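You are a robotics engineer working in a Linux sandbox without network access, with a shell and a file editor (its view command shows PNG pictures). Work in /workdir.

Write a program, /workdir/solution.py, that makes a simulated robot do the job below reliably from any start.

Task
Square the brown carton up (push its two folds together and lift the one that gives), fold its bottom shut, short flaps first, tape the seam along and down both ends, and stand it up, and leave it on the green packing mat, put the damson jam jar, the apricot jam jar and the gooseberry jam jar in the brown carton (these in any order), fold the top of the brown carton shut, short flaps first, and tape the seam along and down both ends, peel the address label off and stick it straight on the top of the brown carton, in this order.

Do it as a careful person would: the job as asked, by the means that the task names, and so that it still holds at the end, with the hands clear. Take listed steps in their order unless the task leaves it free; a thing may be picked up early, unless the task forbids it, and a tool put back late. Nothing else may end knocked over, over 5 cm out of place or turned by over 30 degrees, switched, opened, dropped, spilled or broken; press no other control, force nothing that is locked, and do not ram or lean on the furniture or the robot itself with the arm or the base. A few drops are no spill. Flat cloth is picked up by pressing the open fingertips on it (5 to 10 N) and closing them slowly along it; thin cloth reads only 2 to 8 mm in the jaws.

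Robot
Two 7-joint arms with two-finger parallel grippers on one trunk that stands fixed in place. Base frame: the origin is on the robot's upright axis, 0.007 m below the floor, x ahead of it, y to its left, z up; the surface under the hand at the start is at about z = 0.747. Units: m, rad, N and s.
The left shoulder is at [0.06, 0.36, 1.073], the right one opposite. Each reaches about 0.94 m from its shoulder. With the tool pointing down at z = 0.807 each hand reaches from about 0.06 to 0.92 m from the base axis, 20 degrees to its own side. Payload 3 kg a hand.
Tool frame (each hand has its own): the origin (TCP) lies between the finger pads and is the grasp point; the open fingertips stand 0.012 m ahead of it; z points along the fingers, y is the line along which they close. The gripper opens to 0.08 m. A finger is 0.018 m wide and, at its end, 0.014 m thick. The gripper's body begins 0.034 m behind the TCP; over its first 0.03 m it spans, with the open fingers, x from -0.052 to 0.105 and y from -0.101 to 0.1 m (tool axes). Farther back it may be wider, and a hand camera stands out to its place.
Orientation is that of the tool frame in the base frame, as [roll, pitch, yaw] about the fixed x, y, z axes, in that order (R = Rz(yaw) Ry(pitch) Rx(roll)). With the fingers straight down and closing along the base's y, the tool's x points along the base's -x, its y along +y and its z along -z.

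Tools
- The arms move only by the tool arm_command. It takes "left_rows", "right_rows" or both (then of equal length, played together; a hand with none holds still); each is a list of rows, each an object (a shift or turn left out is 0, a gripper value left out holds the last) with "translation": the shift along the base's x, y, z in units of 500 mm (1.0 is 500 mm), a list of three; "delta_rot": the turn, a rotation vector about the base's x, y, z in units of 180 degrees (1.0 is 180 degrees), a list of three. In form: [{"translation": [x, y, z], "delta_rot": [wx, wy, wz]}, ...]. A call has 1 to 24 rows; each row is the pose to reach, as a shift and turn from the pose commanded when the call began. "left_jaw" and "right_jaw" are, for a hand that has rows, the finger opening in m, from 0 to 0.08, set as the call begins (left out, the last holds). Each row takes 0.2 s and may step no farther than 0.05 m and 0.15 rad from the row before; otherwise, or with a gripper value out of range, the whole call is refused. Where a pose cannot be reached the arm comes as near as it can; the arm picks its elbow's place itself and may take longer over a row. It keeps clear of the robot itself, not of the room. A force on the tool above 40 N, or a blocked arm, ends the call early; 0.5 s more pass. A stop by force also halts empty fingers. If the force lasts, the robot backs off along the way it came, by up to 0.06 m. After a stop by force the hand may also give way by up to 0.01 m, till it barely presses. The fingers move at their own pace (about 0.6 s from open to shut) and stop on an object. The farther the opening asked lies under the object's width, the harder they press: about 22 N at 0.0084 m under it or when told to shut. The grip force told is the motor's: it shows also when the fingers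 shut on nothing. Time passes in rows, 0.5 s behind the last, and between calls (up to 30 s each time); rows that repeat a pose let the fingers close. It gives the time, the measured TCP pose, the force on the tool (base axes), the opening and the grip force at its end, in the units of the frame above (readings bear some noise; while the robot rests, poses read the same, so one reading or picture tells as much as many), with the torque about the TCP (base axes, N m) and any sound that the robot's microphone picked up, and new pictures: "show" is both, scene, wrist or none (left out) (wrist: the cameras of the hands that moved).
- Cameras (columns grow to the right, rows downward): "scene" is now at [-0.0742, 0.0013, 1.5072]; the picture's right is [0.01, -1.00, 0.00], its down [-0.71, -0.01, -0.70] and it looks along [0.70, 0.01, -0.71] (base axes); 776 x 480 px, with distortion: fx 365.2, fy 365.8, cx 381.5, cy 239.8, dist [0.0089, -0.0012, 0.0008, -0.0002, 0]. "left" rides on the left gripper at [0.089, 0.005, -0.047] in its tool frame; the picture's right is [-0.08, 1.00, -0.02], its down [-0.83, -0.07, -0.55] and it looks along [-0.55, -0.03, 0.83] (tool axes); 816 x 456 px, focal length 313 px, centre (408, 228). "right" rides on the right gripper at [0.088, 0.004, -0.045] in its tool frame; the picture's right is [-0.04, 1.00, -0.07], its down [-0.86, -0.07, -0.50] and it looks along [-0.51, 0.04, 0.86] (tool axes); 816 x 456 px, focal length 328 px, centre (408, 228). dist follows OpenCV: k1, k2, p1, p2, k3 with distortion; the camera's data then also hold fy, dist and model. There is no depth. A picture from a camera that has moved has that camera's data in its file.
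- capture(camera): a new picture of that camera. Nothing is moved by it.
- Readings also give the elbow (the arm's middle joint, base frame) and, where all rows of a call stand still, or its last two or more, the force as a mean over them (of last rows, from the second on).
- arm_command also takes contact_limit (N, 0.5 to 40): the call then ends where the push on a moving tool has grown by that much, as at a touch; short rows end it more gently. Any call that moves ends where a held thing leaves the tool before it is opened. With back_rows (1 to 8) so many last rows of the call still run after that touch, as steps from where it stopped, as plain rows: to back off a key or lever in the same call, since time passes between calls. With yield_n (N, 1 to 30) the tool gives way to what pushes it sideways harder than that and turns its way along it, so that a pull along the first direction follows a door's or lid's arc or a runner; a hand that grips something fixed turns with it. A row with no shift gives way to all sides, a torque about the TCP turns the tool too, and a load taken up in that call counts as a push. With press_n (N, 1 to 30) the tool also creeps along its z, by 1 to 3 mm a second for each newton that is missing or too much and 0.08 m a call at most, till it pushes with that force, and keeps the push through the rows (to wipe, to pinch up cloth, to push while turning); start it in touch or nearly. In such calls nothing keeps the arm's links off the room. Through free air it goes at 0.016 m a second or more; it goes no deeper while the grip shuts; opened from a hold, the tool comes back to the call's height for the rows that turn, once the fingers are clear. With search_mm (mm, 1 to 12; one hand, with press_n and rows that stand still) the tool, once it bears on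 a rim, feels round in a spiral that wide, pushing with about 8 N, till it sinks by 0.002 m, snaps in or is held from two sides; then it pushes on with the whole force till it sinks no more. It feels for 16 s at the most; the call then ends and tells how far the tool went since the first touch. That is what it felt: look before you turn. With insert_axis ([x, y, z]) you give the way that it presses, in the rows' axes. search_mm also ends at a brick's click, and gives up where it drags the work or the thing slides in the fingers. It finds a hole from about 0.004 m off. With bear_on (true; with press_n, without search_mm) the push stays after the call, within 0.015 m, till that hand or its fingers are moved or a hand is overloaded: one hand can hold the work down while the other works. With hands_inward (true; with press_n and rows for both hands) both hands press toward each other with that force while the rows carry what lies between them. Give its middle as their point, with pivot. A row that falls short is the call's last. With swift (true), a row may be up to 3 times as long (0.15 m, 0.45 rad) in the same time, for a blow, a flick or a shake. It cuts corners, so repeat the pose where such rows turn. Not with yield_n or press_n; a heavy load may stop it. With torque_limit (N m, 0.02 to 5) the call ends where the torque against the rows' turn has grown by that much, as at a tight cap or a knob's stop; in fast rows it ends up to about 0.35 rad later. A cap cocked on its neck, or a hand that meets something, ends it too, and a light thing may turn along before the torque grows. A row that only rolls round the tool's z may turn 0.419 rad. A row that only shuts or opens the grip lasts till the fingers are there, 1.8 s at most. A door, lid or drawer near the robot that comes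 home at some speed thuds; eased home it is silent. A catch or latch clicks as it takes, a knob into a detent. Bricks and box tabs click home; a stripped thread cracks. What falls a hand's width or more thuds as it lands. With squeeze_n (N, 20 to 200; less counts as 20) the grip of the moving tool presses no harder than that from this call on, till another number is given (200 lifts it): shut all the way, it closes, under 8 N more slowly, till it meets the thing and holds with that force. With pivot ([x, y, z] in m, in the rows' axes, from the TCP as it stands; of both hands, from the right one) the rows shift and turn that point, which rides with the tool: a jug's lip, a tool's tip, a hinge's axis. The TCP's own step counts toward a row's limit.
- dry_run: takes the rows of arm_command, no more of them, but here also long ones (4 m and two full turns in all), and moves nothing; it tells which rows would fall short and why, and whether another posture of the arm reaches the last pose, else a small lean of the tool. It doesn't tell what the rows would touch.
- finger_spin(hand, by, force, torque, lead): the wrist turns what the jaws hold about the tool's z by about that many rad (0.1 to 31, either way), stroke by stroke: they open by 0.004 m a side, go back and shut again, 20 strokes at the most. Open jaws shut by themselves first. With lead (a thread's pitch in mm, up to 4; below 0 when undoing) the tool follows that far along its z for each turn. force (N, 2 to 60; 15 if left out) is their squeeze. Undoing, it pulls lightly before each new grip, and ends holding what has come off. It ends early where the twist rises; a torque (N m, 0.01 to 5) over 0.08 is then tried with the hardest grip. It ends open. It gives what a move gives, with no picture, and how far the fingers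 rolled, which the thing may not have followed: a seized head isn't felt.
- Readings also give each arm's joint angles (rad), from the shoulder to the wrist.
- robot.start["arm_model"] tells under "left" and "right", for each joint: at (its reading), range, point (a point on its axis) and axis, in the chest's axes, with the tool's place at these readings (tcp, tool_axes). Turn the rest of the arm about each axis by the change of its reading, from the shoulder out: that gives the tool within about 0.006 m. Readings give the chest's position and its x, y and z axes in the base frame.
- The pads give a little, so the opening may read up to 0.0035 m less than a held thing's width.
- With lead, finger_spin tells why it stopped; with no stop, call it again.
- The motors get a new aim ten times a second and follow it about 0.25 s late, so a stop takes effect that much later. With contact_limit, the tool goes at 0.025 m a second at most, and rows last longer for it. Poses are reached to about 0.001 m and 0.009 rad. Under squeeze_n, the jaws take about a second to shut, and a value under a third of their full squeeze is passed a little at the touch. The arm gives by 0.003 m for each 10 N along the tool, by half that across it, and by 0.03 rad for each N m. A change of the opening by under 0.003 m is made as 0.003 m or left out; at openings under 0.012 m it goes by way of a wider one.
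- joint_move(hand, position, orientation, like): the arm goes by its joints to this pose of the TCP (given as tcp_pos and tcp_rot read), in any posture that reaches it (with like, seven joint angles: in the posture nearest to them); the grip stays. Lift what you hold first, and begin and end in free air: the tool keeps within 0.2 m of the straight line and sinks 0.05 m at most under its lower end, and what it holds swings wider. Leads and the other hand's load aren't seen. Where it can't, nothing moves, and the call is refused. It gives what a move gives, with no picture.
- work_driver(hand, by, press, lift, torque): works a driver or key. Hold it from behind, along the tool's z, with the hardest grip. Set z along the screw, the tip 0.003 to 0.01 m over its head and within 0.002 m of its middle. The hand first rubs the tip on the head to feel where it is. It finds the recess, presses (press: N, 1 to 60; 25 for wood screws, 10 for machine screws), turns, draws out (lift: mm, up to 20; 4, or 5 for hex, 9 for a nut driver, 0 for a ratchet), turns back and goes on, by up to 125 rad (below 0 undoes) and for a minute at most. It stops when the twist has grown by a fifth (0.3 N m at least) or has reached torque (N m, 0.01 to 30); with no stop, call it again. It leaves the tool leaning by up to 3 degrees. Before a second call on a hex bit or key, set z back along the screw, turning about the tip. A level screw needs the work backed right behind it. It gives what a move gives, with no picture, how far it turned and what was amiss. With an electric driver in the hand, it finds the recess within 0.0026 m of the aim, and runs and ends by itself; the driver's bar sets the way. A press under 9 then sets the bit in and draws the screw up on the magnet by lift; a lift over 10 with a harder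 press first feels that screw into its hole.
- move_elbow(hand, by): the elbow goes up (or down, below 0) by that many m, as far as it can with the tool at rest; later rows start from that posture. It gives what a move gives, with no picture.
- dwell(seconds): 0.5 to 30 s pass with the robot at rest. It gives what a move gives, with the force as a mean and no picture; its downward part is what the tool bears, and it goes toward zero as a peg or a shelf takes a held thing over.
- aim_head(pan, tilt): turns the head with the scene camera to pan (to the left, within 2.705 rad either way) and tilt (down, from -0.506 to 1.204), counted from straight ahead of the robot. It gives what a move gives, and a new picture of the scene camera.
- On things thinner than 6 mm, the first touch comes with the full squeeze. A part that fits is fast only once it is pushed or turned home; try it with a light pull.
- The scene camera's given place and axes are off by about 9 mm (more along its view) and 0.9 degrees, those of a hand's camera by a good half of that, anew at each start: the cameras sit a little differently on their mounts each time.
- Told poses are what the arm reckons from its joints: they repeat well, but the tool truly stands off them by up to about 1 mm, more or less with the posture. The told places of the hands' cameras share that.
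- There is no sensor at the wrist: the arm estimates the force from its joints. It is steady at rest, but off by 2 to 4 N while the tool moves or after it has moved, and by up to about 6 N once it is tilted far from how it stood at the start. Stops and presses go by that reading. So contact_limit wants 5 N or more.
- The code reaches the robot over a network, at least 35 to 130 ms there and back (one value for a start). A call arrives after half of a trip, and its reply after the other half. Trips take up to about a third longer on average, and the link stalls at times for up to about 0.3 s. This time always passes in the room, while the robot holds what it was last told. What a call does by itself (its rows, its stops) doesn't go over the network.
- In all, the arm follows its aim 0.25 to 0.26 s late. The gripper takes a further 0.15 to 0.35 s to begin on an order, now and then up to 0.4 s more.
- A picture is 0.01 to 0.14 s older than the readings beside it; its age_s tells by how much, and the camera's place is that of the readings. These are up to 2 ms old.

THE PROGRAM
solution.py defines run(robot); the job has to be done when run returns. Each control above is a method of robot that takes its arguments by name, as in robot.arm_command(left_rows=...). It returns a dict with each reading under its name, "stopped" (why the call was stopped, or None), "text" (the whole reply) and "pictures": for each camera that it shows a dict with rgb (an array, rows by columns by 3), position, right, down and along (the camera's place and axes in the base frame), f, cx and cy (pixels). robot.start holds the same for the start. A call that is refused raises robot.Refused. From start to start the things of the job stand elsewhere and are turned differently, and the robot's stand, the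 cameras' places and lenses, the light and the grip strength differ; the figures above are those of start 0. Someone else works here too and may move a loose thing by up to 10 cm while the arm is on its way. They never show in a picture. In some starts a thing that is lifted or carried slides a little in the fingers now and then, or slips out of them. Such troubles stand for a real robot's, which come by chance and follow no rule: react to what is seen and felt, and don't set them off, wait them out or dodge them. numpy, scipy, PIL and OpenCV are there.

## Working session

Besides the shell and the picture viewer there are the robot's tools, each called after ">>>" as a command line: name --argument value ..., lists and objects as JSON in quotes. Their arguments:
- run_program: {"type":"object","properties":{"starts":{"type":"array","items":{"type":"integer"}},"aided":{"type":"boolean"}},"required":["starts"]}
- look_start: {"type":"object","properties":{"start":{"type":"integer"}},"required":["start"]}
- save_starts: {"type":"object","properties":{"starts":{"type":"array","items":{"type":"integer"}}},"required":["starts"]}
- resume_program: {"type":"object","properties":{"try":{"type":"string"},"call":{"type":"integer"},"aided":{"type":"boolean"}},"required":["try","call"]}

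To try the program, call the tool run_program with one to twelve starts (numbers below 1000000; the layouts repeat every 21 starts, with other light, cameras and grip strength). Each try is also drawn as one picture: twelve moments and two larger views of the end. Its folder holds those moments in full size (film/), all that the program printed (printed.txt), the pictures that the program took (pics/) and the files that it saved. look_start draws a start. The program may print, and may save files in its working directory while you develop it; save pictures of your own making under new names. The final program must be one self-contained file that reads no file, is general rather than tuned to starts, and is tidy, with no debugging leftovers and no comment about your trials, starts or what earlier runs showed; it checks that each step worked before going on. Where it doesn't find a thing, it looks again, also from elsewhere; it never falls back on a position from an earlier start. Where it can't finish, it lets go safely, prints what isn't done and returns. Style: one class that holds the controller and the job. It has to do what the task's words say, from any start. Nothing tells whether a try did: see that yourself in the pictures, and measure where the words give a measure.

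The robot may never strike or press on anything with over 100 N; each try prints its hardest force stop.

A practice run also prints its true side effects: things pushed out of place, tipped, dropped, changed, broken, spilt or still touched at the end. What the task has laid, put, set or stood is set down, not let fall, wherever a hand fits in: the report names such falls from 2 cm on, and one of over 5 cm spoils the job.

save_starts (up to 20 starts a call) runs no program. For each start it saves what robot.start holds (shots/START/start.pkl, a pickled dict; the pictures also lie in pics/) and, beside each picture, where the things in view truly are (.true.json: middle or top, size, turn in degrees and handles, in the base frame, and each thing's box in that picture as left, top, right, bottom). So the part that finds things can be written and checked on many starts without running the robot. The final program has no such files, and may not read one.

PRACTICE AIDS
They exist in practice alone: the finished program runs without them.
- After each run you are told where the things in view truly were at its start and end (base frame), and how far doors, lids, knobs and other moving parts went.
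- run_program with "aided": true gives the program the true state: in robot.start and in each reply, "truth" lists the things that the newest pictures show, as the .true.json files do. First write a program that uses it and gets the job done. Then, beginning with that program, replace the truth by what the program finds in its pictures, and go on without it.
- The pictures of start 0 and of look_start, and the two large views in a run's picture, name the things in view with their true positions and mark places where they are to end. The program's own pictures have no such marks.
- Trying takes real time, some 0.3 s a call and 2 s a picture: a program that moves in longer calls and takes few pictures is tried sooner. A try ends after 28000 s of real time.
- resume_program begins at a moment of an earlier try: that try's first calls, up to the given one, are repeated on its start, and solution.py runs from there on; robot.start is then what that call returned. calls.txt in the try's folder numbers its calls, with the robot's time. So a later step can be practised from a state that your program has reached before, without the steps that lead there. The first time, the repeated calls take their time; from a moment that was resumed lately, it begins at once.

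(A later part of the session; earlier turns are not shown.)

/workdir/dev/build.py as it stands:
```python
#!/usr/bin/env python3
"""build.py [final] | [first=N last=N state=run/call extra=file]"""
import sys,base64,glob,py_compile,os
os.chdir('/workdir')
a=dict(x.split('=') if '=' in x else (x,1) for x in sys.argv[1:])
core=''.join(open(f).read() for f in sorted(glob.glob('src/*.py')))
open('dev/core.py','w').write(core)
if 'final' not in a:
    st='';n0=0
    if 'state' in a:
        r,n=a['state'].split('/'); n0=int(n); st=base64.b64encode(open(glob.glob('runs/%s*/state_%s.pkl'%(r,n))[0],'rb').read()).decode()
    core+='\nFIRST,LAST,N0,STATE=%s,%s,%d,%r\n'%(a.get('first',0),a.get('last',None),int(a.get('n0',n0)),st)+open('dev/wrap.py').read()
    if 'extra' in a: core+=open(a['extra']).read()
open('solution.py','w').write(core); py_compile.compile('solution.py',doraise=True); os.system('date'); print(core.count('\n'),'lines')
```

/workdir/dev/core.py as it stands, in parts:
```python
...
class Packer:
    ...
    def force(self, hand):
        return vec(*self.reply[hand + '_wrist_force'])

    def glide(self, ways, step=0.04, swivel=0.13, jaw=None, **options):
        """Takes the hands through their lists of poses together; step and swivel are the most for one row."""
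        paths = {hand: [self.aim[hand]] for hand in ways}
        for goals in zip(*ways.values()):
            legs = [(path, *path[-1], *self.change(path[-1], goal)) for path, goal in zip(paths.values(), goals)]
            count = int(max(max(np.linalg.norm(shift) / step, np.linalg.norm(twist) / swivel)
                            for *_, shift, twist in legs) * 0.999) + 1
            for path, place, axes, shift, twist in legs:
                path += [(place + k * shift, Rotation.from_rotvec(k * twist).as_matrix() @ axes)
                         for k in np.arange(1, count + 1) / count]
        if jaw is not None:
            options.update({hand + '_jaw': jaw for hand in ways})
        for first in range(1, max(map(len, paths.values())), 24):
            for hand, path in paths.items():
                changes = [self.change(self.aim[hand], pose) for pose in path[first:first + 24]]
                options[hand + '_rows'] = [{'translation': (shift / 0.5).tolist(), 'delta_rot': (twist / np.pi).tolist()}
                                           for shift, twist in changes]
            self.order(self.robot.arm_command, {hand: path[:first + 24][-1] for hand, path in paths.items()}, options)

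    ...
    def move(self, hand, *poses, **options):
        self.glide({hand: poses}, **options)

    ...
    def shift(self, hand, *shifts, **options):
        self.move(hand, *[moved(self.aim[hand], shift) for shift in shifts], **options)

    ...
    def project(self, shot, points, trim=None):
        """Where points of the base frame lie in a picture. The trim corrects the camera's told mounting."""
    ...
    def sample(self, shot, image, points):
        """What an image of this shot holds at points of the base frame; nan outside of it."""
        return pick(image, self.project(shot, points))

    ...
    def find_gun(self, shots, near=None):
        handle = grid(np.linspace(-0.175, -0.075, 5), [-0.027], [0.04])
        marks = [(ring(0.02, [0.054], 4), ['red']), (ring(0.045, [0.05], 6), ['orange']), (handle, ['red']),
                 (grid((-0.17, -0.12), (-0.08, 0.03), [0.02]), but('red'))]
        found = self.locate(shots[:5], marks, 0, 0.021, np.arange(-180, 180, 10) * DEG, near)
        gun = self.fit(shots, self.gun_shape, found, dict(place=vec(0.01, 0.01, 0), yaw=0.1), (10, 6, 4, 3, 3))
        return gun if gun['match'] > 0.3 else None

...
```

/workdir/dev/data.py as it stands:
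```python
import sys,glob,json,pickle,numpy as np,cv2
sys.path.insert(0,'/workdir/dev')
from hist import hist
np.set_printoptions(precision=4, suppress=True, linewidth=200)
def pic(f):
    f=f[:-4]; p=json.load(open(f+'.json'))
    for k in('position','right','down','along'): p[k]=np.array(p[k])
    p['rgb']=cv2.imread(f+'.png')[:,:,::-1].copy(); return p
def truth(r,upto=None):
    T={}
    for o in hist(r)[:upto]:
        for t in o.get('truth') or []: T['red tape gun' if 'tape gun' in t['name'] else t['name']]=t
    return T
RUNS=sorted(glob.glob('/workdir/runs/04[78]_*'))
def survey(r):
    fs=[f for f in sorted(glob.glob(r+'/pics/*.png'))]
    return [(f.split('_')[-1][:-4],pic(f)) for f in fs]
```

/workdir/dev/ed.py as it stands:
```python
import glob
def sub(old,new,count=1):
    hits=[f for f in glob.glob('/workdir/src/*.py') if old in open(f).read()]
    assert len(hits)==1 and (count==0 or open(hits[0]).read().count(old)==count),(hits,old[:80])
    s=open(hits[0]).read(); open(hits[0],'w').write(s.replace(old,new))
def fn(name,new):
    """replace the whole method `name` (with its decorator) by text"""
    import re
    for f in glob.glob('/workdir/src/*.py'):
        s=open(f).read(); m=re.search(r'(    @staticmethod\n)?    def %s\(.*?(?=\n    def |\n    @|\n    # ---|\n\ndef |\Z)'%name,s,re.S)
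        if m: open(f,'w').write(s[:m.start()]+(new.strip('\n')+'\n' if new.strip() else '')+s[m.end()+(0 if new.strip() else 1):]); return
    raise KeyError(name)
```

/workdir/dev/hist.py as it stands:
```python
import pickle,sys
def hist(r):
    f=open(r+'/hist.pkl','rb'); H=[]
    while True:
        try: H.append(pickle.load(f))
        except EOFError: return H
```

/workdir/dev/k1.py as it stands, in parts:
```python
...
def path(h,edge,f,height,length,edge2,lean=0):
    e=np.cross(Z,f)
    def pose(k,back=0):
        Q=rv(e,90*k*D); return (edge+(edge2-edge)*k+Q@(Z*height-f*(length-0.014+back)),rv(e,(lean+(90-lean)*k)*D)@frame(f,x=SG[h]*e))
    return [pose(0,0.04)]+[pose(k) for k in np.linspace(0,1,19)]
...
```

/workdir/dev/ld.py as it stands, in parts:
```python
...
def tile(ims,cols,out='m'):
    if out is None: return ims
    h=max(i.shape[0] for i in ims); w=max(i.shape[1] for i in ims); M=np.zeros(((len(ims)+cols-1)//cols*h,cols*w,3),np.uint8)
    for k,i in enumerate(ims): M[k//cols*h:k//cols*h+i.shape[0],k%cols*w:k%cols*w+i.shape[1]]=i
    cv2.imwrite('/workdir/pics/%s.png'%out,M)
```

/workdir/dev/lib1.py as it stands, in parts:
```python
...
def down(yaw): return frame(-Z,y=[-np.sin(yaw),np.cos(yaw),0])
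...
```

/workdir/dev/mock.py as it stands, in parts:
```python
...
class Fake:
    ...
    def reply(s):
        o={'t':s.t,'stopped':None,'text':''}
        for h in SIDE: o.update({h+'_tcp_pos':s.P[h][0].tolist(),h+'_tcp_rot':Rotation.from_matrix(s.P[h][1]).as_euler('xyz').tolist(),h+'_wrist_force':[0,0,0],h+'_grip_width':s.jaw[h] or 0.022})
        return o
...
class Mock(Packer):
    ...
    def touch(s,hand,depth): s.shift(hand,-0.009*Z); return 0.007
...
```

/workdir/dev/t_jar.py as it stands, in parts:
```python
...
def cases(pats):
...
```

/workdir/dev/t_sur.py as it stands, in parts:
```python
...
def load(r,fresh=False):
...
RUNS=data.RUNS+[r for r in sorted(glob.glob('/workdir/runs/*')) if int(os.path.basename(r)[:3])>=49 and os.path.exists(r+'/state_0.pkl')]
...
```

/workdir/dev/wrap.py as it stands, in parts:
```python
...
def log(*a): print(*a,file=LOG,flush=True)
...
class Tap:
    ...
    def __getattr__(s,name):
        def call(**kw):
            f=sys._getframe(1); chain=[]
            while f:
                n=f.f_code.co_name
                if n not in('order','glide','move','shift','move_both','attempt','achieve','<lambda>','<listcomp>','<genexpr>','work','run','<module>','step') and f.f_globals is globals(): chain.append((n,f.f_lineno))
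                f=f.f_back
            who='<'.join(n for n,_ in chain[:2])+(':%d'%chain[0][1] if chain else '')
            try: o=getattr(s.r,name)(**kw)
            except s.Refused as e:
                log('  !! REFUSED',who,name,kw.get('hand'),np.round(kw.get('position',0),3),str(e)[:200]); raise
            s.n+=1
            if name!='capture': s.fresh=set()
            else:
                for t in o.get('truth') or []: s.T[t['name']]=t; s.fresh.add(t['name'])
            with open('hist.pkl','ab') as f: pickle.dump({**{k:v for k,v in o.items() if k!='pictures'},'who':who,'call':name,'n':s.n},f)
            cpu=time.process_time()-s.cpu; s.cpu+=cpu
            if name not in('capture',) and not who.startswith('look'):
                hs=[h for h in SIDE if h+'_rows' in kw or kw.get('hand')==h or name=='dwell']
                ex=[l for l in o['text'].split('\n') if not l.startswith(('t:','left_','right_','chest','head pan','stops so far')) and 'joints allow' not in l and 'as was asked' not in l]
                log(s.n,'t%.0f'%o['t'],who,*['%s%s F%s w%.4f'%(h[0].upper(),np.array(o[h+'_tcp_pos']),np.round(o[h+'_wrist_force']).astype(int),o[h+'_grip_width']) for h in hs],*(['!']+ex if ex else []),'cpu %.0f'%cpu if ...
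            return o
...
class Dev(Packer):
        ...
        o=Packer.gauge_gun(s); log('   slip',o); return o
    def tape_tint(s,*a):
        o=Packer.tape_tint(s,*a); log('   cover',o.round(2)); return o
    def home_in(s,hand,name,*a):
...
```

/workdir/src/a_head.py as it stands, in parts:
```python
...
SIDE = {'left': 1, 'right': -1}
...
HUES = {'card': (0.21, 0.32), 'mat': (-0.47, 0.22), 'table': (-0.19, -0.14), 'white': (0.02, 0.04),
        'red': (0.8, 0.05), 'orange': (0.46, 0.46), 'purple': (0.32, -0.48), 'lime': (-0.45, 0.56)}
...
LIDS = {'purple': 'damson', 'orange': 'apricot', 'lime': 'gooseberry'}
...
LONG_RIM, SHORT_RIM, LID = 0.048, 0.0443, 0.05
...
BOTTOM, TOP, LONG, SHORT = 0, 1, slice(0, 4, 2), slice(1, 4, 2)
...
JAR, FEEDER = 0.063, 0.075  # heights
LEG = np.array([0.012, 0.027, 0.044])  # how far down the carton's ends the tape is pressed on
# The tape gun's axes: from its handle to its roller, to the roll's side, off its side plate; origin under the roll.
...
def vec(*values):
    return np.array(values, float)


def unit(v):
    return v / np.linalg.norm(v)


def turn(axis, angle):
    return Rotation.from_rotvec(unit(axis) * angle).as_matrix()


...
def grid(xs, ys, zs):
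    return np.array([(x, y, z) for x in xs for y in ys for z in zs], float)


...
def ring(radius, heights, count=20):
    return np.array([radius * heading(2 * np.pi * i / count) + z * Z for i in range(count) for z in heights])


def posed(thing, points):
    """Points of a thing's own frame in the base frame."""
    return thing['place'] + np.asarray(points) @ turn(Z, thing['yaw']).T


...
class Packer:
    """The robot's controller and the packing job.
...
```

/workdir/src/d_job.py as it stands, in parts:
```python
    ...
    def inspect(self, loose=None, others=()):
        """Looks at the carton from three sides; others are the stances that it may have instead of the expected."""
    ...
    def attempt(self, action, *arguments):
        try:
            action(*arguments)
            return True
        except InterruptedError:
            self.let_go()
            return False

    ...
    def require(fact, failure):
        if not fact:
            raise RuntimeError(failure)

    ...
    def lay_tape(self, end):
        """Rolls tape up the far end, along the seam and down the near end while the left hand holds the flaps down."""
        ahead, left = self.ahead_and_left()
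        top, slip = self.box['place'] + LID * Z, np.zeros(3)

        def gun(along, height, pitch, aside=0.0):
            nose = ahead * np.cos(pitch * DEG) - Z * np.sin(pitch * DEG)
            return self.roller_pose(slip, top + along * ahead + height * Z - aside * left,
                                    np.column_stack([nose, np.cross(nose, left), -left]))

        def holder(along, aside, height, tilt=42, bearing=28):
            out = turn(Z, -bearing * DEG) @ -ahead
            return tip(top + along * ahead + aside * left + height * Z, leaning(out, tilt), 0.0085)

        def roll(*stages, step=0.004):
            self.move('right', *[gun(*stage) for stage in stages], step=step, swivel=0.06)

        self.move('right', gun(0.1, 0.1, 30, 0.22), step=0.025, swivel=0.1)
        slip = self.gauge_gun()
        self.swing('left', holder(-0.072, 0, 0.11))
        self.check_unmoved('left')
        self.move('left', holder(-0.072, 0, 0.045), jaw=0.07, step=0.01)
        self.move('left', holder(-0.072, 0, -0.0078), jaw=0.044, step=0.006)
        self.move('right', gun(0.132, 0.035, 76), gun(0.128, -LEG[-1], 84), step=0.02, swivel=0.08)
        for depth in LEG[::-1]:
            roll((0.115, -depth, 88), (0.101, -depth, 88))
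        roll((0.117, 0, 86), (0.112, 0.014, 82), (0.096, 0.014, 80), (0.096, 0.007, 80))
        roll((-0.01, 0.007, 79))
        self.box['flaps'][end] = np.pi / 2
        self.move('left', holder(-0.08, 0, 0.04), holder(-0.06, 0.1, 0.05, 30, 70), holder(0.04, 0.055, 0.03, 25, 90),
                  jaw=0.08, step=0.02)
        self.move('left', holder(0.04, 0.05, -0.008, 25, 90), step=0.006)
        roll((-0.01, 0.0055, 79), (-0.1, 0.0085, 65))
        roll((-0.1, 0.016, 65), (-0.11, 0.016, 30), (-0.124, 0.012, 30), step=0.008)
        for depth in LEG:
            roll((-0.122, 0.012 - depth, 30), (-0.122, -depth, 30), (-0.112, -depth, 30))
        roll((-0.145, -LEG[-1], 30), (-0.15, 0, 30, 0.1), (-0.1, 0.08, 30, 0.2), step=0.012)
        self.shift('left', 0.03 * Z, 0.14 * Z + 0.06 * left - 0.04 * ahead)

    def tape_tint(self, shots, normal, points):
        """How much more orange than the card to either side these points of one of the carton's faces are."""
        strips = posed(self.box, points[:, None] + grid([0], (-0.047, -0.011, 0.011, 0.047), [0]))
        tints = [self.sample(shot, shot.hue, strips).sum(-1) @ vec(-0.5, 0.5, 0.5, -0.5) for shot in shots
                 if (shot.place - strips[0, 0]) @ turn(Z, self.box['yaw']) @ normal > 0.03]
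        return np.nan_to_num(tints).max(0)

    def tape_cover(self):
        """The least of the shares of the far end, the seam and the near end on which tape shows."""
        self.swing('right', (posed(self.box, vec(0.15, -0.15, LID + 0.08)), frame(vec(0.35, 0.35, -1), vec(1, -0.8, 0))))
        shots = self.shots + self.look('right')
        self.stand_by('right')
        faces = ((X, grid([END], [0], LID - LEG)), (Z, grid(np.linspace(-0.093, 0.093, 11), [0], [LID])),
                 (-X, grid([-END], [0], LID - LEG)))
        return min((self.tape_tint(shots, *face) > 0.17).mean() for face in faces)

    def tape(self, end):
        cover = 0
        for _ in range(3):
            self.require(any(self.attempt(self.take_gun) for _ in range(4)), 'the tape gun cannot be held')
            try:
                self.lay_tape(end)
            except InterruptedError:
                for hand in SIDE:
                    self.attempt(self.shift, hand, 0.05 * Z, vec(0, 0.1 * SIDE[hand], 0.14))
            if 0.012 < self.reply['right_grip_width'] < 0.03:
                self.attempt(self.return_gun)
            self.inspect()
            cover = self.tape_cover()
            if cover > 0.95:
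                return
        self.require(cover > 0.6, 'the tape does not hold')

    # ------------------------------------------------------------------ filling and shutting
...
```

```bash
cd /workdir/dev && cat > /tmp/e.py <<'EOF'
from ed import *
sub("LEG = np.array([0.012, 0.027, 0.044])","LEG = np.array([0.012, 0.026, 0.043])")
sub("""        self.move('right', gun(0.1, 0.1, 30, 0.22), step=0.025, swivel=0.1)
""","""        def press_on(side, depth, pitch):
            \"\"\"Presses the roller on one end till tape is heard to run off, or the gun gives in the fingers.\"\"\"
            roll((0.13 * side, -depth, pitch), (0.124 * side, -depth, pitch), step=0.008)
            width, idle = self.reply['right_grip_width'], self.force('right')
            for distance in np.arange(0.118, 0.099, -0.003):
                roll((distance * side, -depth, pitch))
                if (self.heard('rip') or self.reply['right_grip_width'] > width + 0.0005
                        or (self.force('right') - idle) @ ahead * side > 8):
                    break
            roll((0.13 * side, -depth, pitch), step=0.008)

        self.move('right', gun(0.1, 0.1, 30, 0.22), step=0.025, swivel=0.1)
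""")
sub("""        self.move('right', gun(0.132, 0.035, 76), gun(0.128, -LEG[-1], 84), step=0.02, swivel=0.08)
        for depth in LEG[::-1]:
            roll((0.115, -depth, 88), (0.101, -depth, 88))
        roll((0.117, 0, 86), (0.112, 0.014, 82), (0.096, 0.014, 80), (0.096, 0.007, 80))
        roll((-0.01, 0.007, 79))
""","""        self.move('right', gun(0.132, 0.035, 76), gun(0.13, -0.02, 84), step=0.02, swivel=0.08)
        for depth in LEG[::-1]:
            press_on(1, depth - 0.001, 87)
        roll((0.125, 0.024, 84), (0.092, 0.024, 82), (0.092, 0.017, 82), step=0.008)
        self.touch('right', 0.018)
        slip[0] += self.aim['right'][0][2] - gun(0.092, 0.0075, 82)[0][2]
        roll((-0.01, 0.007, 82))
""")
sub("""        roll((-0.01, 0.0055, 79), (-0.1, 0.0085, 65))
        roll((-0.1, 0.016, 65), (-0.11, 0.016, 30), (-0.124, 0.012, 30), step=0.008)
        for depth in LEG:
            roll((-0.122, 0.012 - depth, 30), (-0.122, -depth, 30), (-0.112, -depth, 30))
""","""        roll((-0.01, 0.006, 82), (-0.097, 0.0075, 72))
        roll((-0.1, 0.022, 70), (-0.11, 0.022, 32), (-0.13, 0.016, 32), step=0.008)
        for depth in LEG:
            press_on(-1, depth + 0.002, 32)
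""")
sub("""    def glide(self, ways""","""    def heard(self, sound):
        return sound in self.reply['text'].partition('heard:')[2].partition('\\n')[0]

    def glide(self, ways""")
EOF
python3 /tmp/e.py 2>&1 || (cp /tmp/e.py _e.py && python3 _e.py); cat > x3.py <<'EOF'

def custom(d):
    d.tape(BOTTOM)
EOF
export OMP_NUM_THREADS=1; ./build.py first=3 last=4 state=052_start0/187; timeout 500 python3 mock.py 0 7 13 -q 2>&1 | tail -30
```

```text
Traceback (most recent call last):
  File "/tmp/e.py", line 1, in <module>
    from ed import *
ModuleNotFoundError: No module named 'ed'
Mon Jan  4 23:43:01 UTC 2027
1415 lines
"""
Traceback (most recent call last):
  File "/workdir/dev/mock.py", line 89, in one
    sys.stdout=open('/dev/null','w'); f,m=go(i); return SimpleNamespace(t=f.t,n=f.n,rep=f.rep),SimpleNamespace(pics=m.pics,bay=m.bay,bench=m.bench,spots=m.spots)
                                          ~~^^^
  File "/workdir/dev/mock.py", line 84, in go
    f=Fake(); m=Mock(f); m.i=i; f.job=m; m.work(); return f,m
                                         ~~~~~~^^
  File "<string>", line 1301, in work
  File "<string>", line 1137, in tape
TypeError: '>' not supported between instances of 'tuple' and 'float'
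"""

The above exception was the direct cause of the following exception:

Traceback (most recent call last):
  File "/workdir/dev/mock.py", line 90, in <module>
    for i,(f,m) in zip(ids,Pool(2).map(one,ids)):
                           ~~~~~~~~~~~^^^^^^^^^
TypeError: '>' not supported between instances of 'tuple' and 'float'
```

```bash
cd /workdir/dev && cat mock.py
```

```text
"""mock.py [layouts...] [-v]: kinematic dry run of the whole job, lists reach and clearance troubles"""
import sys,os,pickle,glob,numpy as np
os.chdir('/tmp'); sys.path.insert(0,'/workdir/dev')
import lib1,data
exec(''.join(open(f).read() for f in sorted(glob.glob('/workdir/src/*.py'))))
np.set_printoptions(precision=3,suppress=True,linewidth=200)
L=pickle.load(open('/workdir/dev/lay.pkl','rb')); L=list(L.values())
def boxdist(C,S):
    o=S[0]; E=np.array([S[4]-o,S[2]-o,S[1]-o]); n=np.linalg.norm(E,axis=1); q=abs((C-S.mean(0))@(E.T/n))-n/2
HANDPTS=np.vstack([grid((-0.032,0,0.032),np.linspace(-0.1,0.1,9),(-0.036,-0.07,-0.1)),grid((-0.052,),(-0.02,0.02),(-0.06,-0.1)),grid((0.06,0.085,0.105),(-0.03,0,0.03),(-0.04,-0.08))])
GUN=[grid((-.05,.05),(-.022,.022),(0,.055))@turn(Z,a*DEG) for a in(0,45,90,135)]+[grid((.03,.12),(-.073,-.02),(0,.055)),grid((-.188,-.06),(-.038,-.016),(0,.044))]
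class Fake:
    class Refused(Exception): pass
    def __init__(s):
        s.P={'left':(vec(.6,.2,1.09),leaning(-X,0)),'right':(vec(.507,-.274,1.033),leaning(-X,0))}; s.q={h:None for h in SIDE}; s.jaw={h:.08 for h in SIDE}; s.t=0; s.S={}; s.rep={}; s.n=0; s.trace=[]
        s.start=s.reply()
    def reply(s):
        o={'t':s.t,'stopped':None,'text':''}
        for h in SIDE: o.update({h+'_tcp_pos':s.P[h][0].tolist(),h+'_tcp_rot':Rotation.from_matrix(s.P[h][1]).as_euler('xyz').tolist(),h+'_wrist_force':[0,0,0],h+'_grip_width':s.jaw[h] or 0.022})
        return o
    def who(s):
        f=sys._getframe(1); c=[]
        while f:
            n=f.f_code.co_name
            if hasattr(Packer,n) and n not in('order','glide','move','shift','move_both','attempt','achieve','work','swing','grip','grasp','touch','home_in','inspect'): c.append(n+(':%d'%f.f_lineno if not c else ''))
            f=f.f_back
        return c[0] if c else 'inspect'
    def note(s,h,k,v):
        d=s.rep.setdefault((s.w,h[0]),{}); d[k]=min(d.get(k,9),v)
    def at(s,h,p,R,free=False):
        s.P[h]=(p,R); b=lib1.bestq(h,p,R,None if free else s.q[h]); J=s.job
        s.trace.append((s.w,h,p,R))
        if b is None:
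            u=unit(SHOULDER*(1,-SIDE[h],1)-p); s.note(h,'REACH',-next((d for d in(.005,.01,.02,.03,.05,.08) if lib1.bestq(h,p+d*u,R)),1)); return
        if not free and s.q[h] is not None: s.note(h,'jump',0.6-abs(b['q']-s.q[h]).max())
        s.q[h]=b['q']; C,r=s.S[h]=lib1.spheres(p,R,b,s.jaw[h])
        H=p+HANDPTS@R.T; A=np.vstack([C[:10],H]); ra=np.r_[r[:10],np.zeros(len(H))]
        s.note(h,'table',(A[:,2]-ra).min()-J.table)
        if J.box is not None and not s.w.startswith(('tip_up','tumble','slide_to','push_square','drag')): s.note(h,'carton',min((boxdist(A,S)-ra).min() for S in J.panels(J.box)))
        A=np.vstack([A,C[17:]]); ra=np.r_[ra,r[17:]]
        if J.label:
            s.note(h,'feeder',(boxdist(A,posed(J.label,grid((-.02,.1),(-.06,.06),(-.075,0))))-ra).min())
            if not s.w.startswith(('take_gun','return_gun','lay_tape')): s.note(h,'gun',min((boxdist(A,posed(J.gun,g))-ra).min() for g in GUN))
            for k,j in J.jars.items():
                if k!=J.cur: q=A-j['place']; q=np.c_[np.hypot(q[:,0],q[:,1])-0.026,q[:,2]]; s.note(h,'jar',(np.linalg.norm(np.maximum(q,0),axis=1)+np.minimum(q.max(1),0)-ra).min())
        if len(s.S)==2: s.note(h,'arms',lib1.gap(*s.S.values()))
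    def arm_command(s,**kw):
        s.w=s.who(); P0=dict(s.P); hs=[h for h in SIDE if h+'_rows' in kw]; s.n+=1
        for h in hs: s.jaw[h]=kw.get(h+'_jaw',s.jaw[h]); assert 0<=s.jaw[h]<=0.08
        for i in range(len(kw[hs[0]+'_rows'])):
            for h in hs:
                r=kw[h+'_rows'][i]; p=P0[h][0]+vec(*r['translation'])*.5; R=Rotation.from_rotvec(vec(*r['delta_rot'])*np.pi).as_matrix()@P0[h][1]
                a,b=Packer.change(s.P[h],(p,R)); assert np.linalg.norm(a)<=.05 and np.linalg.norm(b)<=.15
                s.at(h,p,R)
            s.t+=.2
        s.t+=.6; return s.reply()
    def joint_move(s,hand,position,orientation,like):
        s.w=s.who()+'J'; s.n+=1; p0,R0=s.P[hand]; p,R=vec(*position),Rotation.from_euler('xyz',orientation).as_matrix()
        s.note(hand,'jmlow',min(p0[2],p[2])-s.job.table-0.13)
        s.at(hand,p,R,True); s.t+=2.5; return s.reply()
    def dwell(s,seconds): s.t+=seconds; return s.reply()
class Mock(Packer):
    cur=None; pics=0
    def look(s,*c): s.pics+=len(c); return []
    def check_unmoved(s,*h): s.pics+=1+len(h)
    def calibrate(s,d): pass
    def find_carton(s,shots,box,loose): return {**box,'match':1}
    def survey(s):
        d=pickle.loads(pickle.dumps(L[s.i])); s.table=d['table']; s.tour()
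        s.box={**d['box'],'stance':'lying'}; s.mat,s.gun,s.label,s.trim=d['mat'],d['gun'],d['label'],d['trim']; s.jars=dict(zip(LIDS,d['jars']))
        sh=[s.develop(c,p) for c,p in data.survey([r for r in data.RUNS if r.endswith('start%d'%(42+s.i))][0])[3:]]; s.balance(sh); s.plan(sh)
    def home_in(s,hand,name,find,thing,hover): hover(thing); s.pics+=2; return thing
    def lift_jar(s,kind,h): s.cur=kind; return Packer.lift_jar(s,kind,h)
    def park_jar(s,kind): Packer.park_jar(s,kind); s.cur=None
    def touch(s,hand,depth): s.shift(hand,-0.009*Z); return 0.007
    def grasp(s,hand,a,b): s.grip(hand,0)
    def gauge_gun(s): return np.zeros(3)
    def jar_is_in(s,k): s.jars.pop(k); return True
    def tape_cover(s): return 1,1,1
    def holds_label(s): return True
    def find_stuck_label(s): return {**s.box,'place':posed(s.box,vec(0,0.035,LID))}
def go(i):
    f=Fake(); m=Mock(f); m.i=i; f.job=m; m.work(); return f,m
if __name__=='__main__':
    ids=[int(a) for a in sys.argv[1:] if a.isdigit()] or range(21); agg={}
    from multiprocessing import Pool
    def one(i):
        sys.stdout=open('/dev/null','w'); f,m=go(i); return SimpleNamespace(t=f.t,n=f.n,rep=f.rep),SimpleNamespace(pics=m.pics,bay=m.bay,bench=m.bench,spots=m.spots)
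    for i,(f,m) in zip(ids,Pool(2).map(one,ids)):
        if '-q' not in sys.argv: print(i,'t %.0f calls %d pics %d'%(f.t,f.n,m.pics),'bay',m.bay['place'][:2],round(m.bay['yaw']/DEG),'bench',m.bench['place'][:2],*[v[:2] for v in m.spots.values()])
        for k,d in f.rep.items():
            for a,v in d.items():
                if v<(0.004 if a!='jump' else 0): agg.setdefault((k,a),[]).append((i,v))
    for (k,a),v in agg.items():
      if a!='carton' or '-c' in sys.argv: print(*k,a,'min %.3f'%min(x for _,x in v),'all' if len(v)==len(ids) else [i for i,_ in v])
```

>>> resume_program --try "052_start0" --call 187 --aided true

```text
start 0: the program ran to its end; ended at 440 s after 88 calls; force stops 0; side effects: none; picture: runs/056_start0/film.png
truly, at the start (base frame, m): brown carton middle [0.743, -0.018, 0.749], turned -99.0 degrees; green packing mat top [0.713, -0.044, 0.747], turned -95.0 degrees; damson jam jar middle [0.518, -0.104, 0.779], turned 65.0 degrees; brown carton inside top [0.701, -0.011, 0.82], turned -99.0 degrees; apricot jam jar middle [0.553, -0.331, 0.779], turned 151.0 degrees; gooseberry jam jar middle [0.771, -0.297, 0.779], turned -94.0 degrees; address label middle [0.778, 0.288, 0.822], turned -85.0 degrees; brown carton right bottom flap middle [0.636, -0.173, 0.751], turned to -0.0 degrees (shut 90.0, open 0.0); brown carton back bottom flap middle [0.637, -0.142, 0.757], turned to 0.0 degrees (shut 90.0, open 0.0); brown carton right wall middle [0.715, -0.186, 0.751], turned to 2.0 degrees (shut 90.0, open 0.0); brown carton back wall middle [0.72, -0.156, 0.757], turned to 178.0 degrees (shut 90.0, open 0.0); brown carton left bottom flap middle [0.669, 0.025, 0.755], turned to 0.0 degrees (shut 90.0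, open 0.0); label feeder middle [0.818, 0.292, 0.784], turned -85.0 degrees; brown carton front bottom flap middle [0.66, -0.004, 0.749], turned to 0.0 degrees (shut 90.0, open 0.0); brown carton left wall middle [0.748, 0.012, 0.755], turned to 2.0 degrees (shut 90.0, open 0.0); brown carton back top flap middle [0.803, -0.17, 0.757], turned to 0.0 degrees (shut 90.0, open 0.0)
truly, at the end (base frame, m): brown carton middle [0.674, 0.009, 0.866], turned -178.0 degrees; damson jam jar middle [0.52, -0.645, 0.779], turned 65.0 degrees; brown carton inside top [0.676, -0.063, 0.908], turned -178.0 degrees; apricot jam jar middle [0.6, -0.652, 0.779], turned 151.0 degrees; gooseberry jam jar middle [0.68, -0.659, 0.779], turned -94.0 degrees; address label middle [0.778, 0.288, 0.822], turned -85.0 degrees; brown carton back bottom flap middle [0.675, -0.099, 0.914], turned to 90.3 degrees (shut 90.0, open 0.0); brown carton front bottom flap middle [0.675, -0.027, 0.914], turned to 90.4 degrees (shut 90.0, open 0.0); brown carton back wall middle [0.676, -0.135, 0.866], turned to 90.8 degrees (shut 90.0, open 0.0); brown carton right bottom flap middle [0.609, -0.065, 0.909], turned to 91.4 degrees (shut 90.0, open 0.0); brown carton left bottom flap middle [0.741, -0.061, 0.909], turned to 91.8 degrees (shut 90.0, open 0.0); brown carton right wall middle [0.573, -0.066, 0.866], turned to 89.2 degrees (shut 90.0, open 0.0); brown carton left wall middle [0.777, -0.06, 0.866], turned to 89.2 degrees (shut 90.0, open 0.0); brown carton front top flap middle [0.674, 0.01, 0.782], turned to -1.0 degrees (shut 90.0, open 0.0); brown carton back top flap middle [0.676, -0.134, 0.782], turned to 1.7 degrees (shut 90.0, open 0.0); label feeder middle [0.818, 0.292, 0.784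], turned -85.0 degrees
truly, parts that move: brown carton right bottom flap turns from 90 (shut) to 0 (open) degrees: -0 at the start, -0 to 151.3 on the way, 91.4 at the end; brown carton back bottom flap turns from 90 (shut) to 0 (open) degrees: 0 at the start, -0.4 to 90.4 on the way, 90.3 at the end; brown carton right wall turns from 90 (shut) to 0 (open) degrees: 2 at the start, 2 to 135 on the way, 89.2 at the end; brown carton back wall turns from 90 (shut) to 0 (open) degrees: 178 at the start, 45 to 178 on the way, 90.8 at the end; brown carton left bottom flap turns from 90 (shut) to 0 (open) degrees: 0 at the start, 0 to 151.1 on the way, 91.8 at the end; brown carton front bottom flap turns from 90 (shut) to 0 (open) degrees: 0 at the start, 0 to 90.5 on the way, 90.4 at the end; brown carton left wall turns from 90 (shut) to 0 (open) degrees: 2 at the start, 2 to 135 on the way, 89.2 at the end; brown carton back top flap turns from 90 (shut) to 0 (open) degrees: 0 at the start, -0.3 to 3.6 on the way, 1.7 at the end
The carton is packed, taped and labelled.
```

```bash
cd /workdir/dev && sed -i 's/def tape_cover(s): return 1,1,1/def tape_cover(s): return 1/' mock.py; sed -E 's/ +/ /g' ../runs/056_start0/log.txt | cut -c1-130 | sed -n 8,95p
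```

```text
195 t313 grip<grasp:197 R[ 0.789 -0.451 0.776] F[0 1 0] w0.0220 
196 t315 take_gun<act:1023 R[ 0.789 -0.451 0.795] F[ 0 -1 -4] w0.0220 
197 t318 take_gun<act:1024 R[ 0.745 -0.441 0.925] F[ 2 -1 -4] w0.0220 
198 t321 lay_tape<tape:1084 R[ 0.646 -0.282 1.134] F[-1 -1 -3] w0.0220 
199 t322 wait<look:205 L[0.656 0.179 1.087] F[1 1 1] w0.0800 R[ 0.646 -0.282 1.133] F[-1 -1 -3] w0.0220 
 slip [ 0.002 -0. 0.026]
202 t327 swing<lay_tape:253 L[ 0.602 -0.062 1.04 ] F[0 0 2] w0.0800 
203 t328 wait<look:205 L[ 0.602 -0.062 1.04 ] F[1 0 2] w0.0800 R[ 0.646 -0.282 1.134] F[-1 1 -3] w0.0220 
206 t330 lay_tape<tape:1088 L[ 0.602 -0.062 0.975] F[1 1 2] w0.0701 
207 t333 lay_tape<tape:1089 L[ 0.603 -0.064 0.931] F[ 0 1 17] w0.0434 
208 t337 lay_tape<tape:1090 R[ 0.82 -0.057 1.077] F[ 0 0 -4] w0.0220 
209 t339 roll<press_on:1071 R[ 0.823 -0.058 1.054] F[ 0 1 -4] w0.0220 
210 t340 roll<press_on:1071 R[ 0.818 -0.057 1.055] F[-1 0 -4] w0.0220 
211 t341 roll<press_on:1071 R[ 0.815 -0.057 1.054] F[-1 -1 -4] w0.0220 
212 t342 roll<press_on:1071 R[ 0.813 -0.058 1.055] F[ 1 -1 -4] w0.0220 
213 t342 roll<press_on:1071 R[ 0.81 -0.058 1.055] F[ 3 0 -4] w0.0220 
214 t343 roll<press_on:1071 R[ 0.807 -0.058 1.054] F[ 3 0 -4] w0.0223 ! heard: rip 
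215 t344 roll<press_on:1071 R[ 0.83 -0.057 1.055] F[-2 1 -5] w0.0220 
216 t346 roll<press_on:1071 R[ 0.824 -0.058 1.071] F[-1 0 -5] w0.0220 
217 t347 roll<press_on:1071 R[ 0.818 -0.057 1.071] F[ 0 0 -4] w0.0220 
218 t348 roll<press_on:1071 R[ 0.815 -0.058 1.072] F[ 0 1 -4] w0.0220 
219 t349 roll<press_on:1071 R[ 0.812 -0.057 1.071] F[ 2 0 -4] w0.0220 
220 t350 roll<press_on:1071 R[ 0.81 -0.058 1.072] F[ 3 1 -5] w0.0220 
221 t350 roll<press_on:1071 R[ 0.807 -0.058 1.072] F[ 4 1 -6] w0.0223 ! heard: rip 
222 t352 roll<press_on:1071 R[ 0.829 -0.057 1.072] F[ 0 -1 -4] w0.0220 
223 t353 roll<press_on:1071 R[ 0.823 -0.058 1.085] F[ 0 0 -5] w0.0220 
224 t354 roll<press_on:1071 R[ 0.818 -0.057 1.086] F[ 0 1 -5] w0.0220 
225 t355 roll<press_on:1071 R[ 0.815 -0.057 1.086] F[ 0 0 -4] w0.0220 
226 t356 roll<press_on:1071 R[ 0.812 -0.058 1.086] F[ 2 0 -4] w0.0220 
227 t356 roll<press_on:1071 R[ 0.81 -0.058 1.086] F[ 3 1 -4] w0.0220 
228 t357 roll<press_on:1071 R[ 0.807 -0.059 1.086] F[ 3 0 -6] w0.0223 ! heard: rip 
229 t358 roll<press_on:1071 R[ 0.83 -0.057 1.086] F[-1 0 -6] w0.0220 
230 t361 roll<lay_tape:1071 R[ 0.776 -0.059 1.115] F[-2 -2 -4] w0.0220 
231 t362 touch<lay_tape:211 R[ 0.776 -0.059 1.113] F[-1 -1 -5] w0.0220 
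232 t363 touch<lay_tape:211 R[ 0.776 -0.059 1.112] F[-2 -1 -5] w0.0220 
233 t364 touch<lay_tape:211 R[ 0.776 -0.058 1.111] F[-2 -1 -4] w0.0220 
234 t365 touch<lay_tape:211 R[ 0.776 -0.058 1.109] F[-3 -1 -4] w0.0220 
235 t366 touch<lay_tape:211 R[ 0.776 -0.059 1.109] F[-3 -2 0] w0.0220 ! heard: rip 
236 t366 touch<lay_tape:211 R[ 0.776 -0.059 1.109] F[-3 -3 3] w0.0220 
237 t372 roll<lay_tape:1071 R[ 0.682 -0.061 1.109] F[-2 0 6] w0.0220 ! heard: rip, rip, rip 
238 t373 roll<lay_tape:1071 R[ 0.674 -0.061 1.109] F[0 0 7] w0.0220 
239 t376 lay_tape<tape:1098 L[ 0.714 -0.007 0.961] F[-3 4 2] w0.0800 
240 t379 lay_tape<tape:1100 L[ 0.715 -0.012 0.93 ] F[-1 4 14] w0.0797 
241 t384 roll<lay_tape:1071 R[ 0.584 -0.064 1.109] F[1 0 6] w0.0220 ! heard: rip, rip, rip, rip 
242 t386 roll<lay_tape:1071 R[ 0.556 -0.065 1.108] F[-1 1 4] w0.0220 ! heard: rip 
243 t391 roll<lay_tape:1071 R[ 0.411 -0.07 1.056] F[-1 -1 -3] w0.0220 
244 t393 roll<press_on:1071 R[ 0.417 -0.07 1.026] F[-1 -2 -4] w0.0220 
245 t394 roll<press_on:1071 R[ 0.423 -0.069 1.026] F[-1 -1 -4] w0.0220 
246 t395 roll<press_on:1071 R[ 0.425 -0.069 1.026] F[-5 -1 -3] w0.0220 ! heard: rip 
247 t396 roll<press_on:1071 R[ 0.412 -0.069 1.026] F[-2 0 -4] w0.0220 
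248 t397 roll<press_on:1071 R[ 0.417 -0.069 1.012] F[-3 1 -4] w0.0220 
249 t398 roll<press_on:1071 R[ 0.423 -0.069 1.012] F[-2 1 -3] w0.0220 
250 t399 roll<press_on:1071 R[ 0.425 -0.069 1.012] F[-4 1 -2] w0.0220 
251 t400 roll<press_on:1071 R[ 0.427 -0.069 1.013] F[-9 0 -1] w0.0223 ! heard: rip 
252 t401 roll<press_on:1071 R[ 0.411 -0.07 1.013] F[-2 -1 -3] w0.0223 
253 t402 roll<press_on:1071 R[ 0.418 -0.07 0.995] F[-2 0 -3] w0.0223 
254 t403 roll<press_on:1071 R[ 0.423 -0.069 0.995] F[-1 0 -3] w0.0223 
255 t404 roll<press_on:1071 R[ 0.426 -0.069 0.995] F[-2 0 -3] w0.0223 
256 t405 roll<press_on:1071 R[ 0.427 -0.069 0.995] F[-6 -1 -1] w0.0223 ! heard: rip 
257 t406 roll<press_on:1071 R[ 0.411 -0.07 0.995] F[-2 -1 -4] w0.0223 
258 t412 roll<lay_tape:1071 R[ 0.443 -0.269 1.115] F[-3 0 -4] w0.0223 ! heard: snap 
259 t413 lay_tape<tape:1106 L[0.672 0.047 1.062] F[ 0 -1 1] w0.0800 
260 t417 return_gun<act:1050 R[ 0.746 -0.442 0.926] F[ 0 -1 -4] w0.0220 
261 t419 return_gun<act:1051 R[ 0.789 -0.451 0.807] F[ 0 0 -2] w0.0220 
262 t422 return_gun<act:1052 R[ 0.79 -0.451 0.777] F[ 1 1 -2] w0.0220 
263 t423 grip<return_gun:197 R[ 0.789 -0.451 0.777] F[ 2 2 -1] w0.0499 
264 t425 return_gun<act:1054 R[ 0.739 -0.44 0.946] F[0 0 1] w0.0499 
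265 t427 swing<stand_by:253 L[0.656 0.178 1.087] F[ 0 -1 0] w0.0800 
266 t430 swing<stand_by:253 R[ 0.655 -0.301 1.087] F[ 2 0 -2] w0.0499 
267 t432 inspect<inspect:655 L[0.656 0.179 1.087] F[1 0 2] w0.0800 R[ 0.656 -0.301 1.087] F[ 1 0 -2] w0.0800 
268 t434 wait<look:205 L[0.656 0.179 1.087] F[2 0 2] w0.0800 R[ 0.656 -0.301 1.087] F[ 1 0 -2] w0.0800 
271 == inspect inverted [ 0.675 -0.062 0.866] yaw 1.5 ang 89.2 [90. 90. 90. 90. -1. 1. 1. 0.] match 0.76
 TRUE err [0.3 1. 0.2] rpy [0. 0. 1.7] ang 89.2 [90. 92. 90. 91. -1. nan 2. nan]
272 t437 swing<tape_cover:253 R[ 0.829 -0.207 0.997] F[1 0 0] w0.0800 
273 t438 wait<look:205 L[0.656 0.179 1.087] F[-1 0 2] w0.0800 R[ 0.829 -0.207 0.996] F[2 1 0] w0.0800 
275 t440 swing<stand_by:253 R[ 0.655 -0.302 1.087] F[0 1 1] w0.0800 
 cover [0.24 0.19 0.29]
 cover [0.61 0.58 0.57 0.56 0.58 0.57 0.55 0.56 0.56 0.54 0.64]
 cover [0.75 0.73 0.74]
275 #### END t440 cpu 3
```

```bash
cd /workdir/dev && cat > _e.py <<'EOF'
from ed import *
import re
s=open('/workdir/src/d_job.py').read()
a=s.index("        def press_on(side"); b=s.index("        self.move('right', gun(0.1, 0.1, 30, 0.22)")
s=s[:a]+'''        def press_on(side, depth, pitch):
            """Presses the roller on one end, bit by bit and at last with a tap, till tape is heard to run off."""
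            roll((0.13 * side, -depth, pitch), (0.122 * side, -depth, pitch), step=0.008)
            idle = self.force('right')
            for distance in np.arange(0.115, 0.102, -0.003):
                roll((distance * side, -depth, pitch))
                if self.heard('rip') or (self.force('right') - idle) @ ahead * side > 8:
                    break
            if not self.heard('rip'):
                roll(*[((distance + gap) * side, -depth, pitch) for gap in (0.01, 0.01, -0.005)], step=0.016)
            stuck.append(self.heard('rip'))
            roll((0.13 * side, -depth, pitch), step=0.008)

'''+s[b:]
open('/workdir/src/d_job.py','w').write(s)
sub("top, slip = self.box['place'] + LID * Z, np.zeros(3)","top, slip, stuck = self.box['place'] + LID * Z, np.zeros(3), []")
sub("gun(0.092, 0.0075, 82)[0][2]","gun(0.092, 0.0065, 82)[0][2]")
sub("""        self.shift('left', 0.03 * Z, 0.14 * Z + 0.06 * left - 0.04 * ahead)
""","""        self.shift('left', 0.03 * Z, 0.14 * Z + 0.06 * left - 0.04 * ahead)
        return all(stuck)
""")
sub('''        """Rolls tape up the far end, along the seam and down the near end while the left hand holds the flaps down."""
''','''        """Lays tape up the far end, along the seam and down the near end while the left hand holds the flaps down.

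        Tells whether it was heard to take all the way down both ends.
        """
''')
fn('tape_tint','')
fn('tape_cover','''
    def tape_cover(self):
        """The share of the seam that shows more orange than the card to either side of it."""
        strips = posed(self.box, grid(np.linspace(-0.093, 0.093, 11), (-0.047, -0.011, 0.011, 0.047), [LID]))
        tints = [self.sample(shot, shot.hue, strips).sum(-1).reshape(-1, 4) @ vec(-0.5, 0.5, 0.5, -0.5)
                 for shot in self.shots]
        return (np.nan_to_num(tints).max(0) > 0.17).mean()
''')
fn('tape','''
    def tape(self, end):
        for _ in range(3):
            self.require(any(self.attempt(self.take_gun) for _ in range(4)), 'the tape gun cannot be held')
            try:
                ends_taped = self.lay_tape(end)
            except InterruptedError:
                ends_taped = False
                for hand in SIDE:
                    self.attempt(self.shift, hand, 0.05 * Z, vec(0, 0.1 * SIDE[hand], 0.14))
            if 0.012 < self.reply['right_grip_width'] < 0.03:
                self.attempt(self.return_gun)
            self.inspect()
            if ends_taped and self.tape_cover() > 0.95:
                return
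        self.require(self.tape_cover() > 0.6, 'the tape does not hold')
''')
s=open('wrap.py').read()
s=s.replace("""    def tape_tint(s,*a):
        o=Packer.tape_tint(s,*a); log('   cover',o.round(2)); return o""","""    def tape_cover(s,*a):
        o=Packer.tape_cover(s,*a); log('   cover',o.round(2)); return o
    def lay_tape(s,*a):
        try: o=Packer.lay_tape(s,*a)
        except InterruptedError as e: log(s.robot.n,'!! SNAG',str(e)[:200]); raise
        log('   cover ends',o); return o""")
s=s.replace("*(['!']+ex if ex else [])","*(['~' if all('heard' in l and 'thud' not in l for l in ex) else '!']+ex if ex else [])")
open('wrap.py','w').write(s)
EOF
python3 _e.py
export OMP_NUM_THREADS=1; cat > t_j2.py <<'EOF'
from t_jar import *
ims=[]
for R,L,J,sh,k,t,p in cases(sys.argv[1:]):
    if p[1]>-0.5 and L.who=='home_in': continue
    c=J.project(sh[0],vec(*t['centre'])+0.031*Z); im=cv2.getRectSubPix(np.uint8(sh[0].rgb[...,::-1].clip(0,255)),(260,260),tuple(map(float,c)))
    im=cv2.resize(im,(170,170),interpolation=cv2.INTER_AREA)
    c=J.project(sh[1],vec(*t['centre'])+0.031*Z); im[-60:,-60:]=cv2.resize(cv2.getRectSubPix(np.uint8(sh[1].rgb[...,::-1].clip(0,255)),(50,50),tuple(map(float,c))),(60,60))
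    cv2.putText(im,'%s %d'%(R.name.replace('start',''),L.n),(2,12),0,0.4,(0,0,255)); ims.append(im)
tile(ims,8)
EOF
python3 t_j2.py '051*' '052*'
```

```text
(no output)
```

View /workdir/pics/m.png

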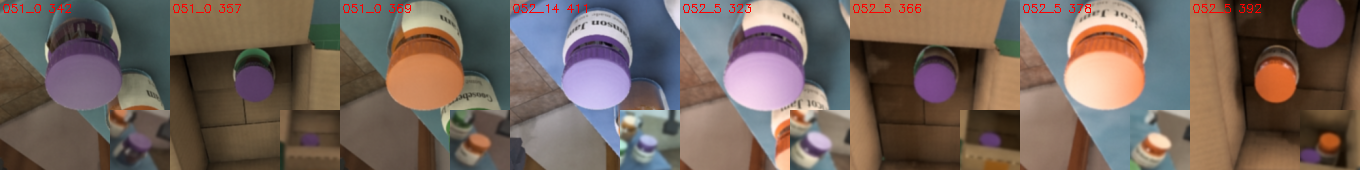

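```bash
cd /workdir/dev && export OMP_NUM_THREADS=1; cat > t_j3.py <<'EOF'
from t_sur import *
def one(r):
    J,sh,T=load(r); o={}
    def add(k,s,p):
        h=J.sample(s,s.hue,p)
        if not np.isnan(h).any(): o.setdefault(k,[]).append(np.median(h,0))
    for s in sh:
        for k,n in {**LIDS}.items():
            for t in [t for a,t in T.items() if n in a]:
                c=vec(*t['centre'][:2],J.table+JAR); u=unit((s.place-c)*(1,1,0))
                if np.linalg.norm(s.place-c)>0.5: continue
                add(k+' top',s,c+ring(0.01,[0]))
                if np.linalg.norm((s.place-c)[:2])>0.13: add(k+' skirt',s,c-0.006*Z+0.0215*np.array([turn(Z,a)@u for a in np.linspace(-.8,.8,9)]))
    g=J.find_gun(sh)
    for s in sh:
        if np.linalg.norm(s.place-g['place'])<0.6:
            add('roll top',s,posed(g,ring(0.046,[0.054]))); add('hub',s,posed(g,ring(0.02,[0.054]))); add('handle',s,posed(g,grid(np.linspace(-0.175, -0.075, 5), [-0.027], [0.04])))
    return o
if __name__=='__main__':
    A={}
    for o in Pool(2).map(one,RUNS):
        for k,v in o.items(): A.setdefault(k,[]).extend(v)
    for k,v in A.items(): print(k,len(v),np.percentile(v,(8,20,50,80,95),axis=0).T.round(2).tolist())
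    im=np.full((800,900,3),255,np.uint8); P=lambda h:(int(400+h[0]*350),int(480-h[1]*350))
    cols={'purple top':(255,0,200),'purple skirt':(120,0,90),'orange top':(0,160,255),'orange skirt':(0,80,160),'lime top':(0,220,0),'lime skirt':(0,100,0),'roll top':(255,120,0),'hub':(0,0,255),'handle':(120,120,255)}
    for k,v in A.items():
        for h in v: cv2.circle(im,P(h),2,cols[k],-1)
    for k,h in HUES.items(): cv2.drawMarker(im,P(h),(0,0,0)); cv2.putText(im,k,P(h),0,.5,(0,0,0))
    cv2.imwrite('../pics/m.png',im)
EOF
python3 t_j3.py; python3 - <<'EOF'
import sys; sys.path.insert(0,'/workdir/dev')
import data
S=set()
for r in data.RUNS: S|=set(data.truth(r))
print([s for s in S if 'brown carton' not in s])
EOF
```

```text
purple top 122 [[0.19, 0.26, 0.33, 0.39, 0.43], [-0.62, -0.58, -0.5, -0.38, -0.27]]
purple skirt 98 [[0.26, 0.3, 0.34, 0.38, 0.41], [-0.63, -0.6, -0.51, -0.46, -0.41]]
orange top 105 [[0.4, 0.45, 0.54, 0.6, 0.62], [0.37, 0.56, 0.8, 0.96, 1.18]]
orange skirt 77 [[0.51, 0.56, 0.6, 0.64, 0.67], [0.49, 0.57, 0.74, 0.95, 1.09]]
lime top 78 [[-0.59, -0.57, -0.52, -0.47, -0.42], [0.49, 0.53, 0.58, 0.66, 0.71]]
lime skirt 58 [[-0.63, -0.61, -0.55, -0.48, -0.41], [0.45, 0.5, 0.6, 0.67, 0.74]]
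roll top 61 [[0.33, 0.38, 0.41, 0.43, 0.5], [0.43, 0.52, 0.69, 0.81, 0.92]]
hub 67 [[0.67, 0.82, 1.04, 1.11, 1.25], [-0.22, -0.09, 0.03, 0.15, 0.36]]
handle 65 [[0.54, 0.66, 0.85, 1.04, 1.18], [-0.2, -0.08, 0.02, 0.11, 0.25]]
['apricot jam jar', 'address label', 'damson jam jar', 'gooseberry jam jar', 'red tape gun', 'label feeder', 'green packing mat']
```

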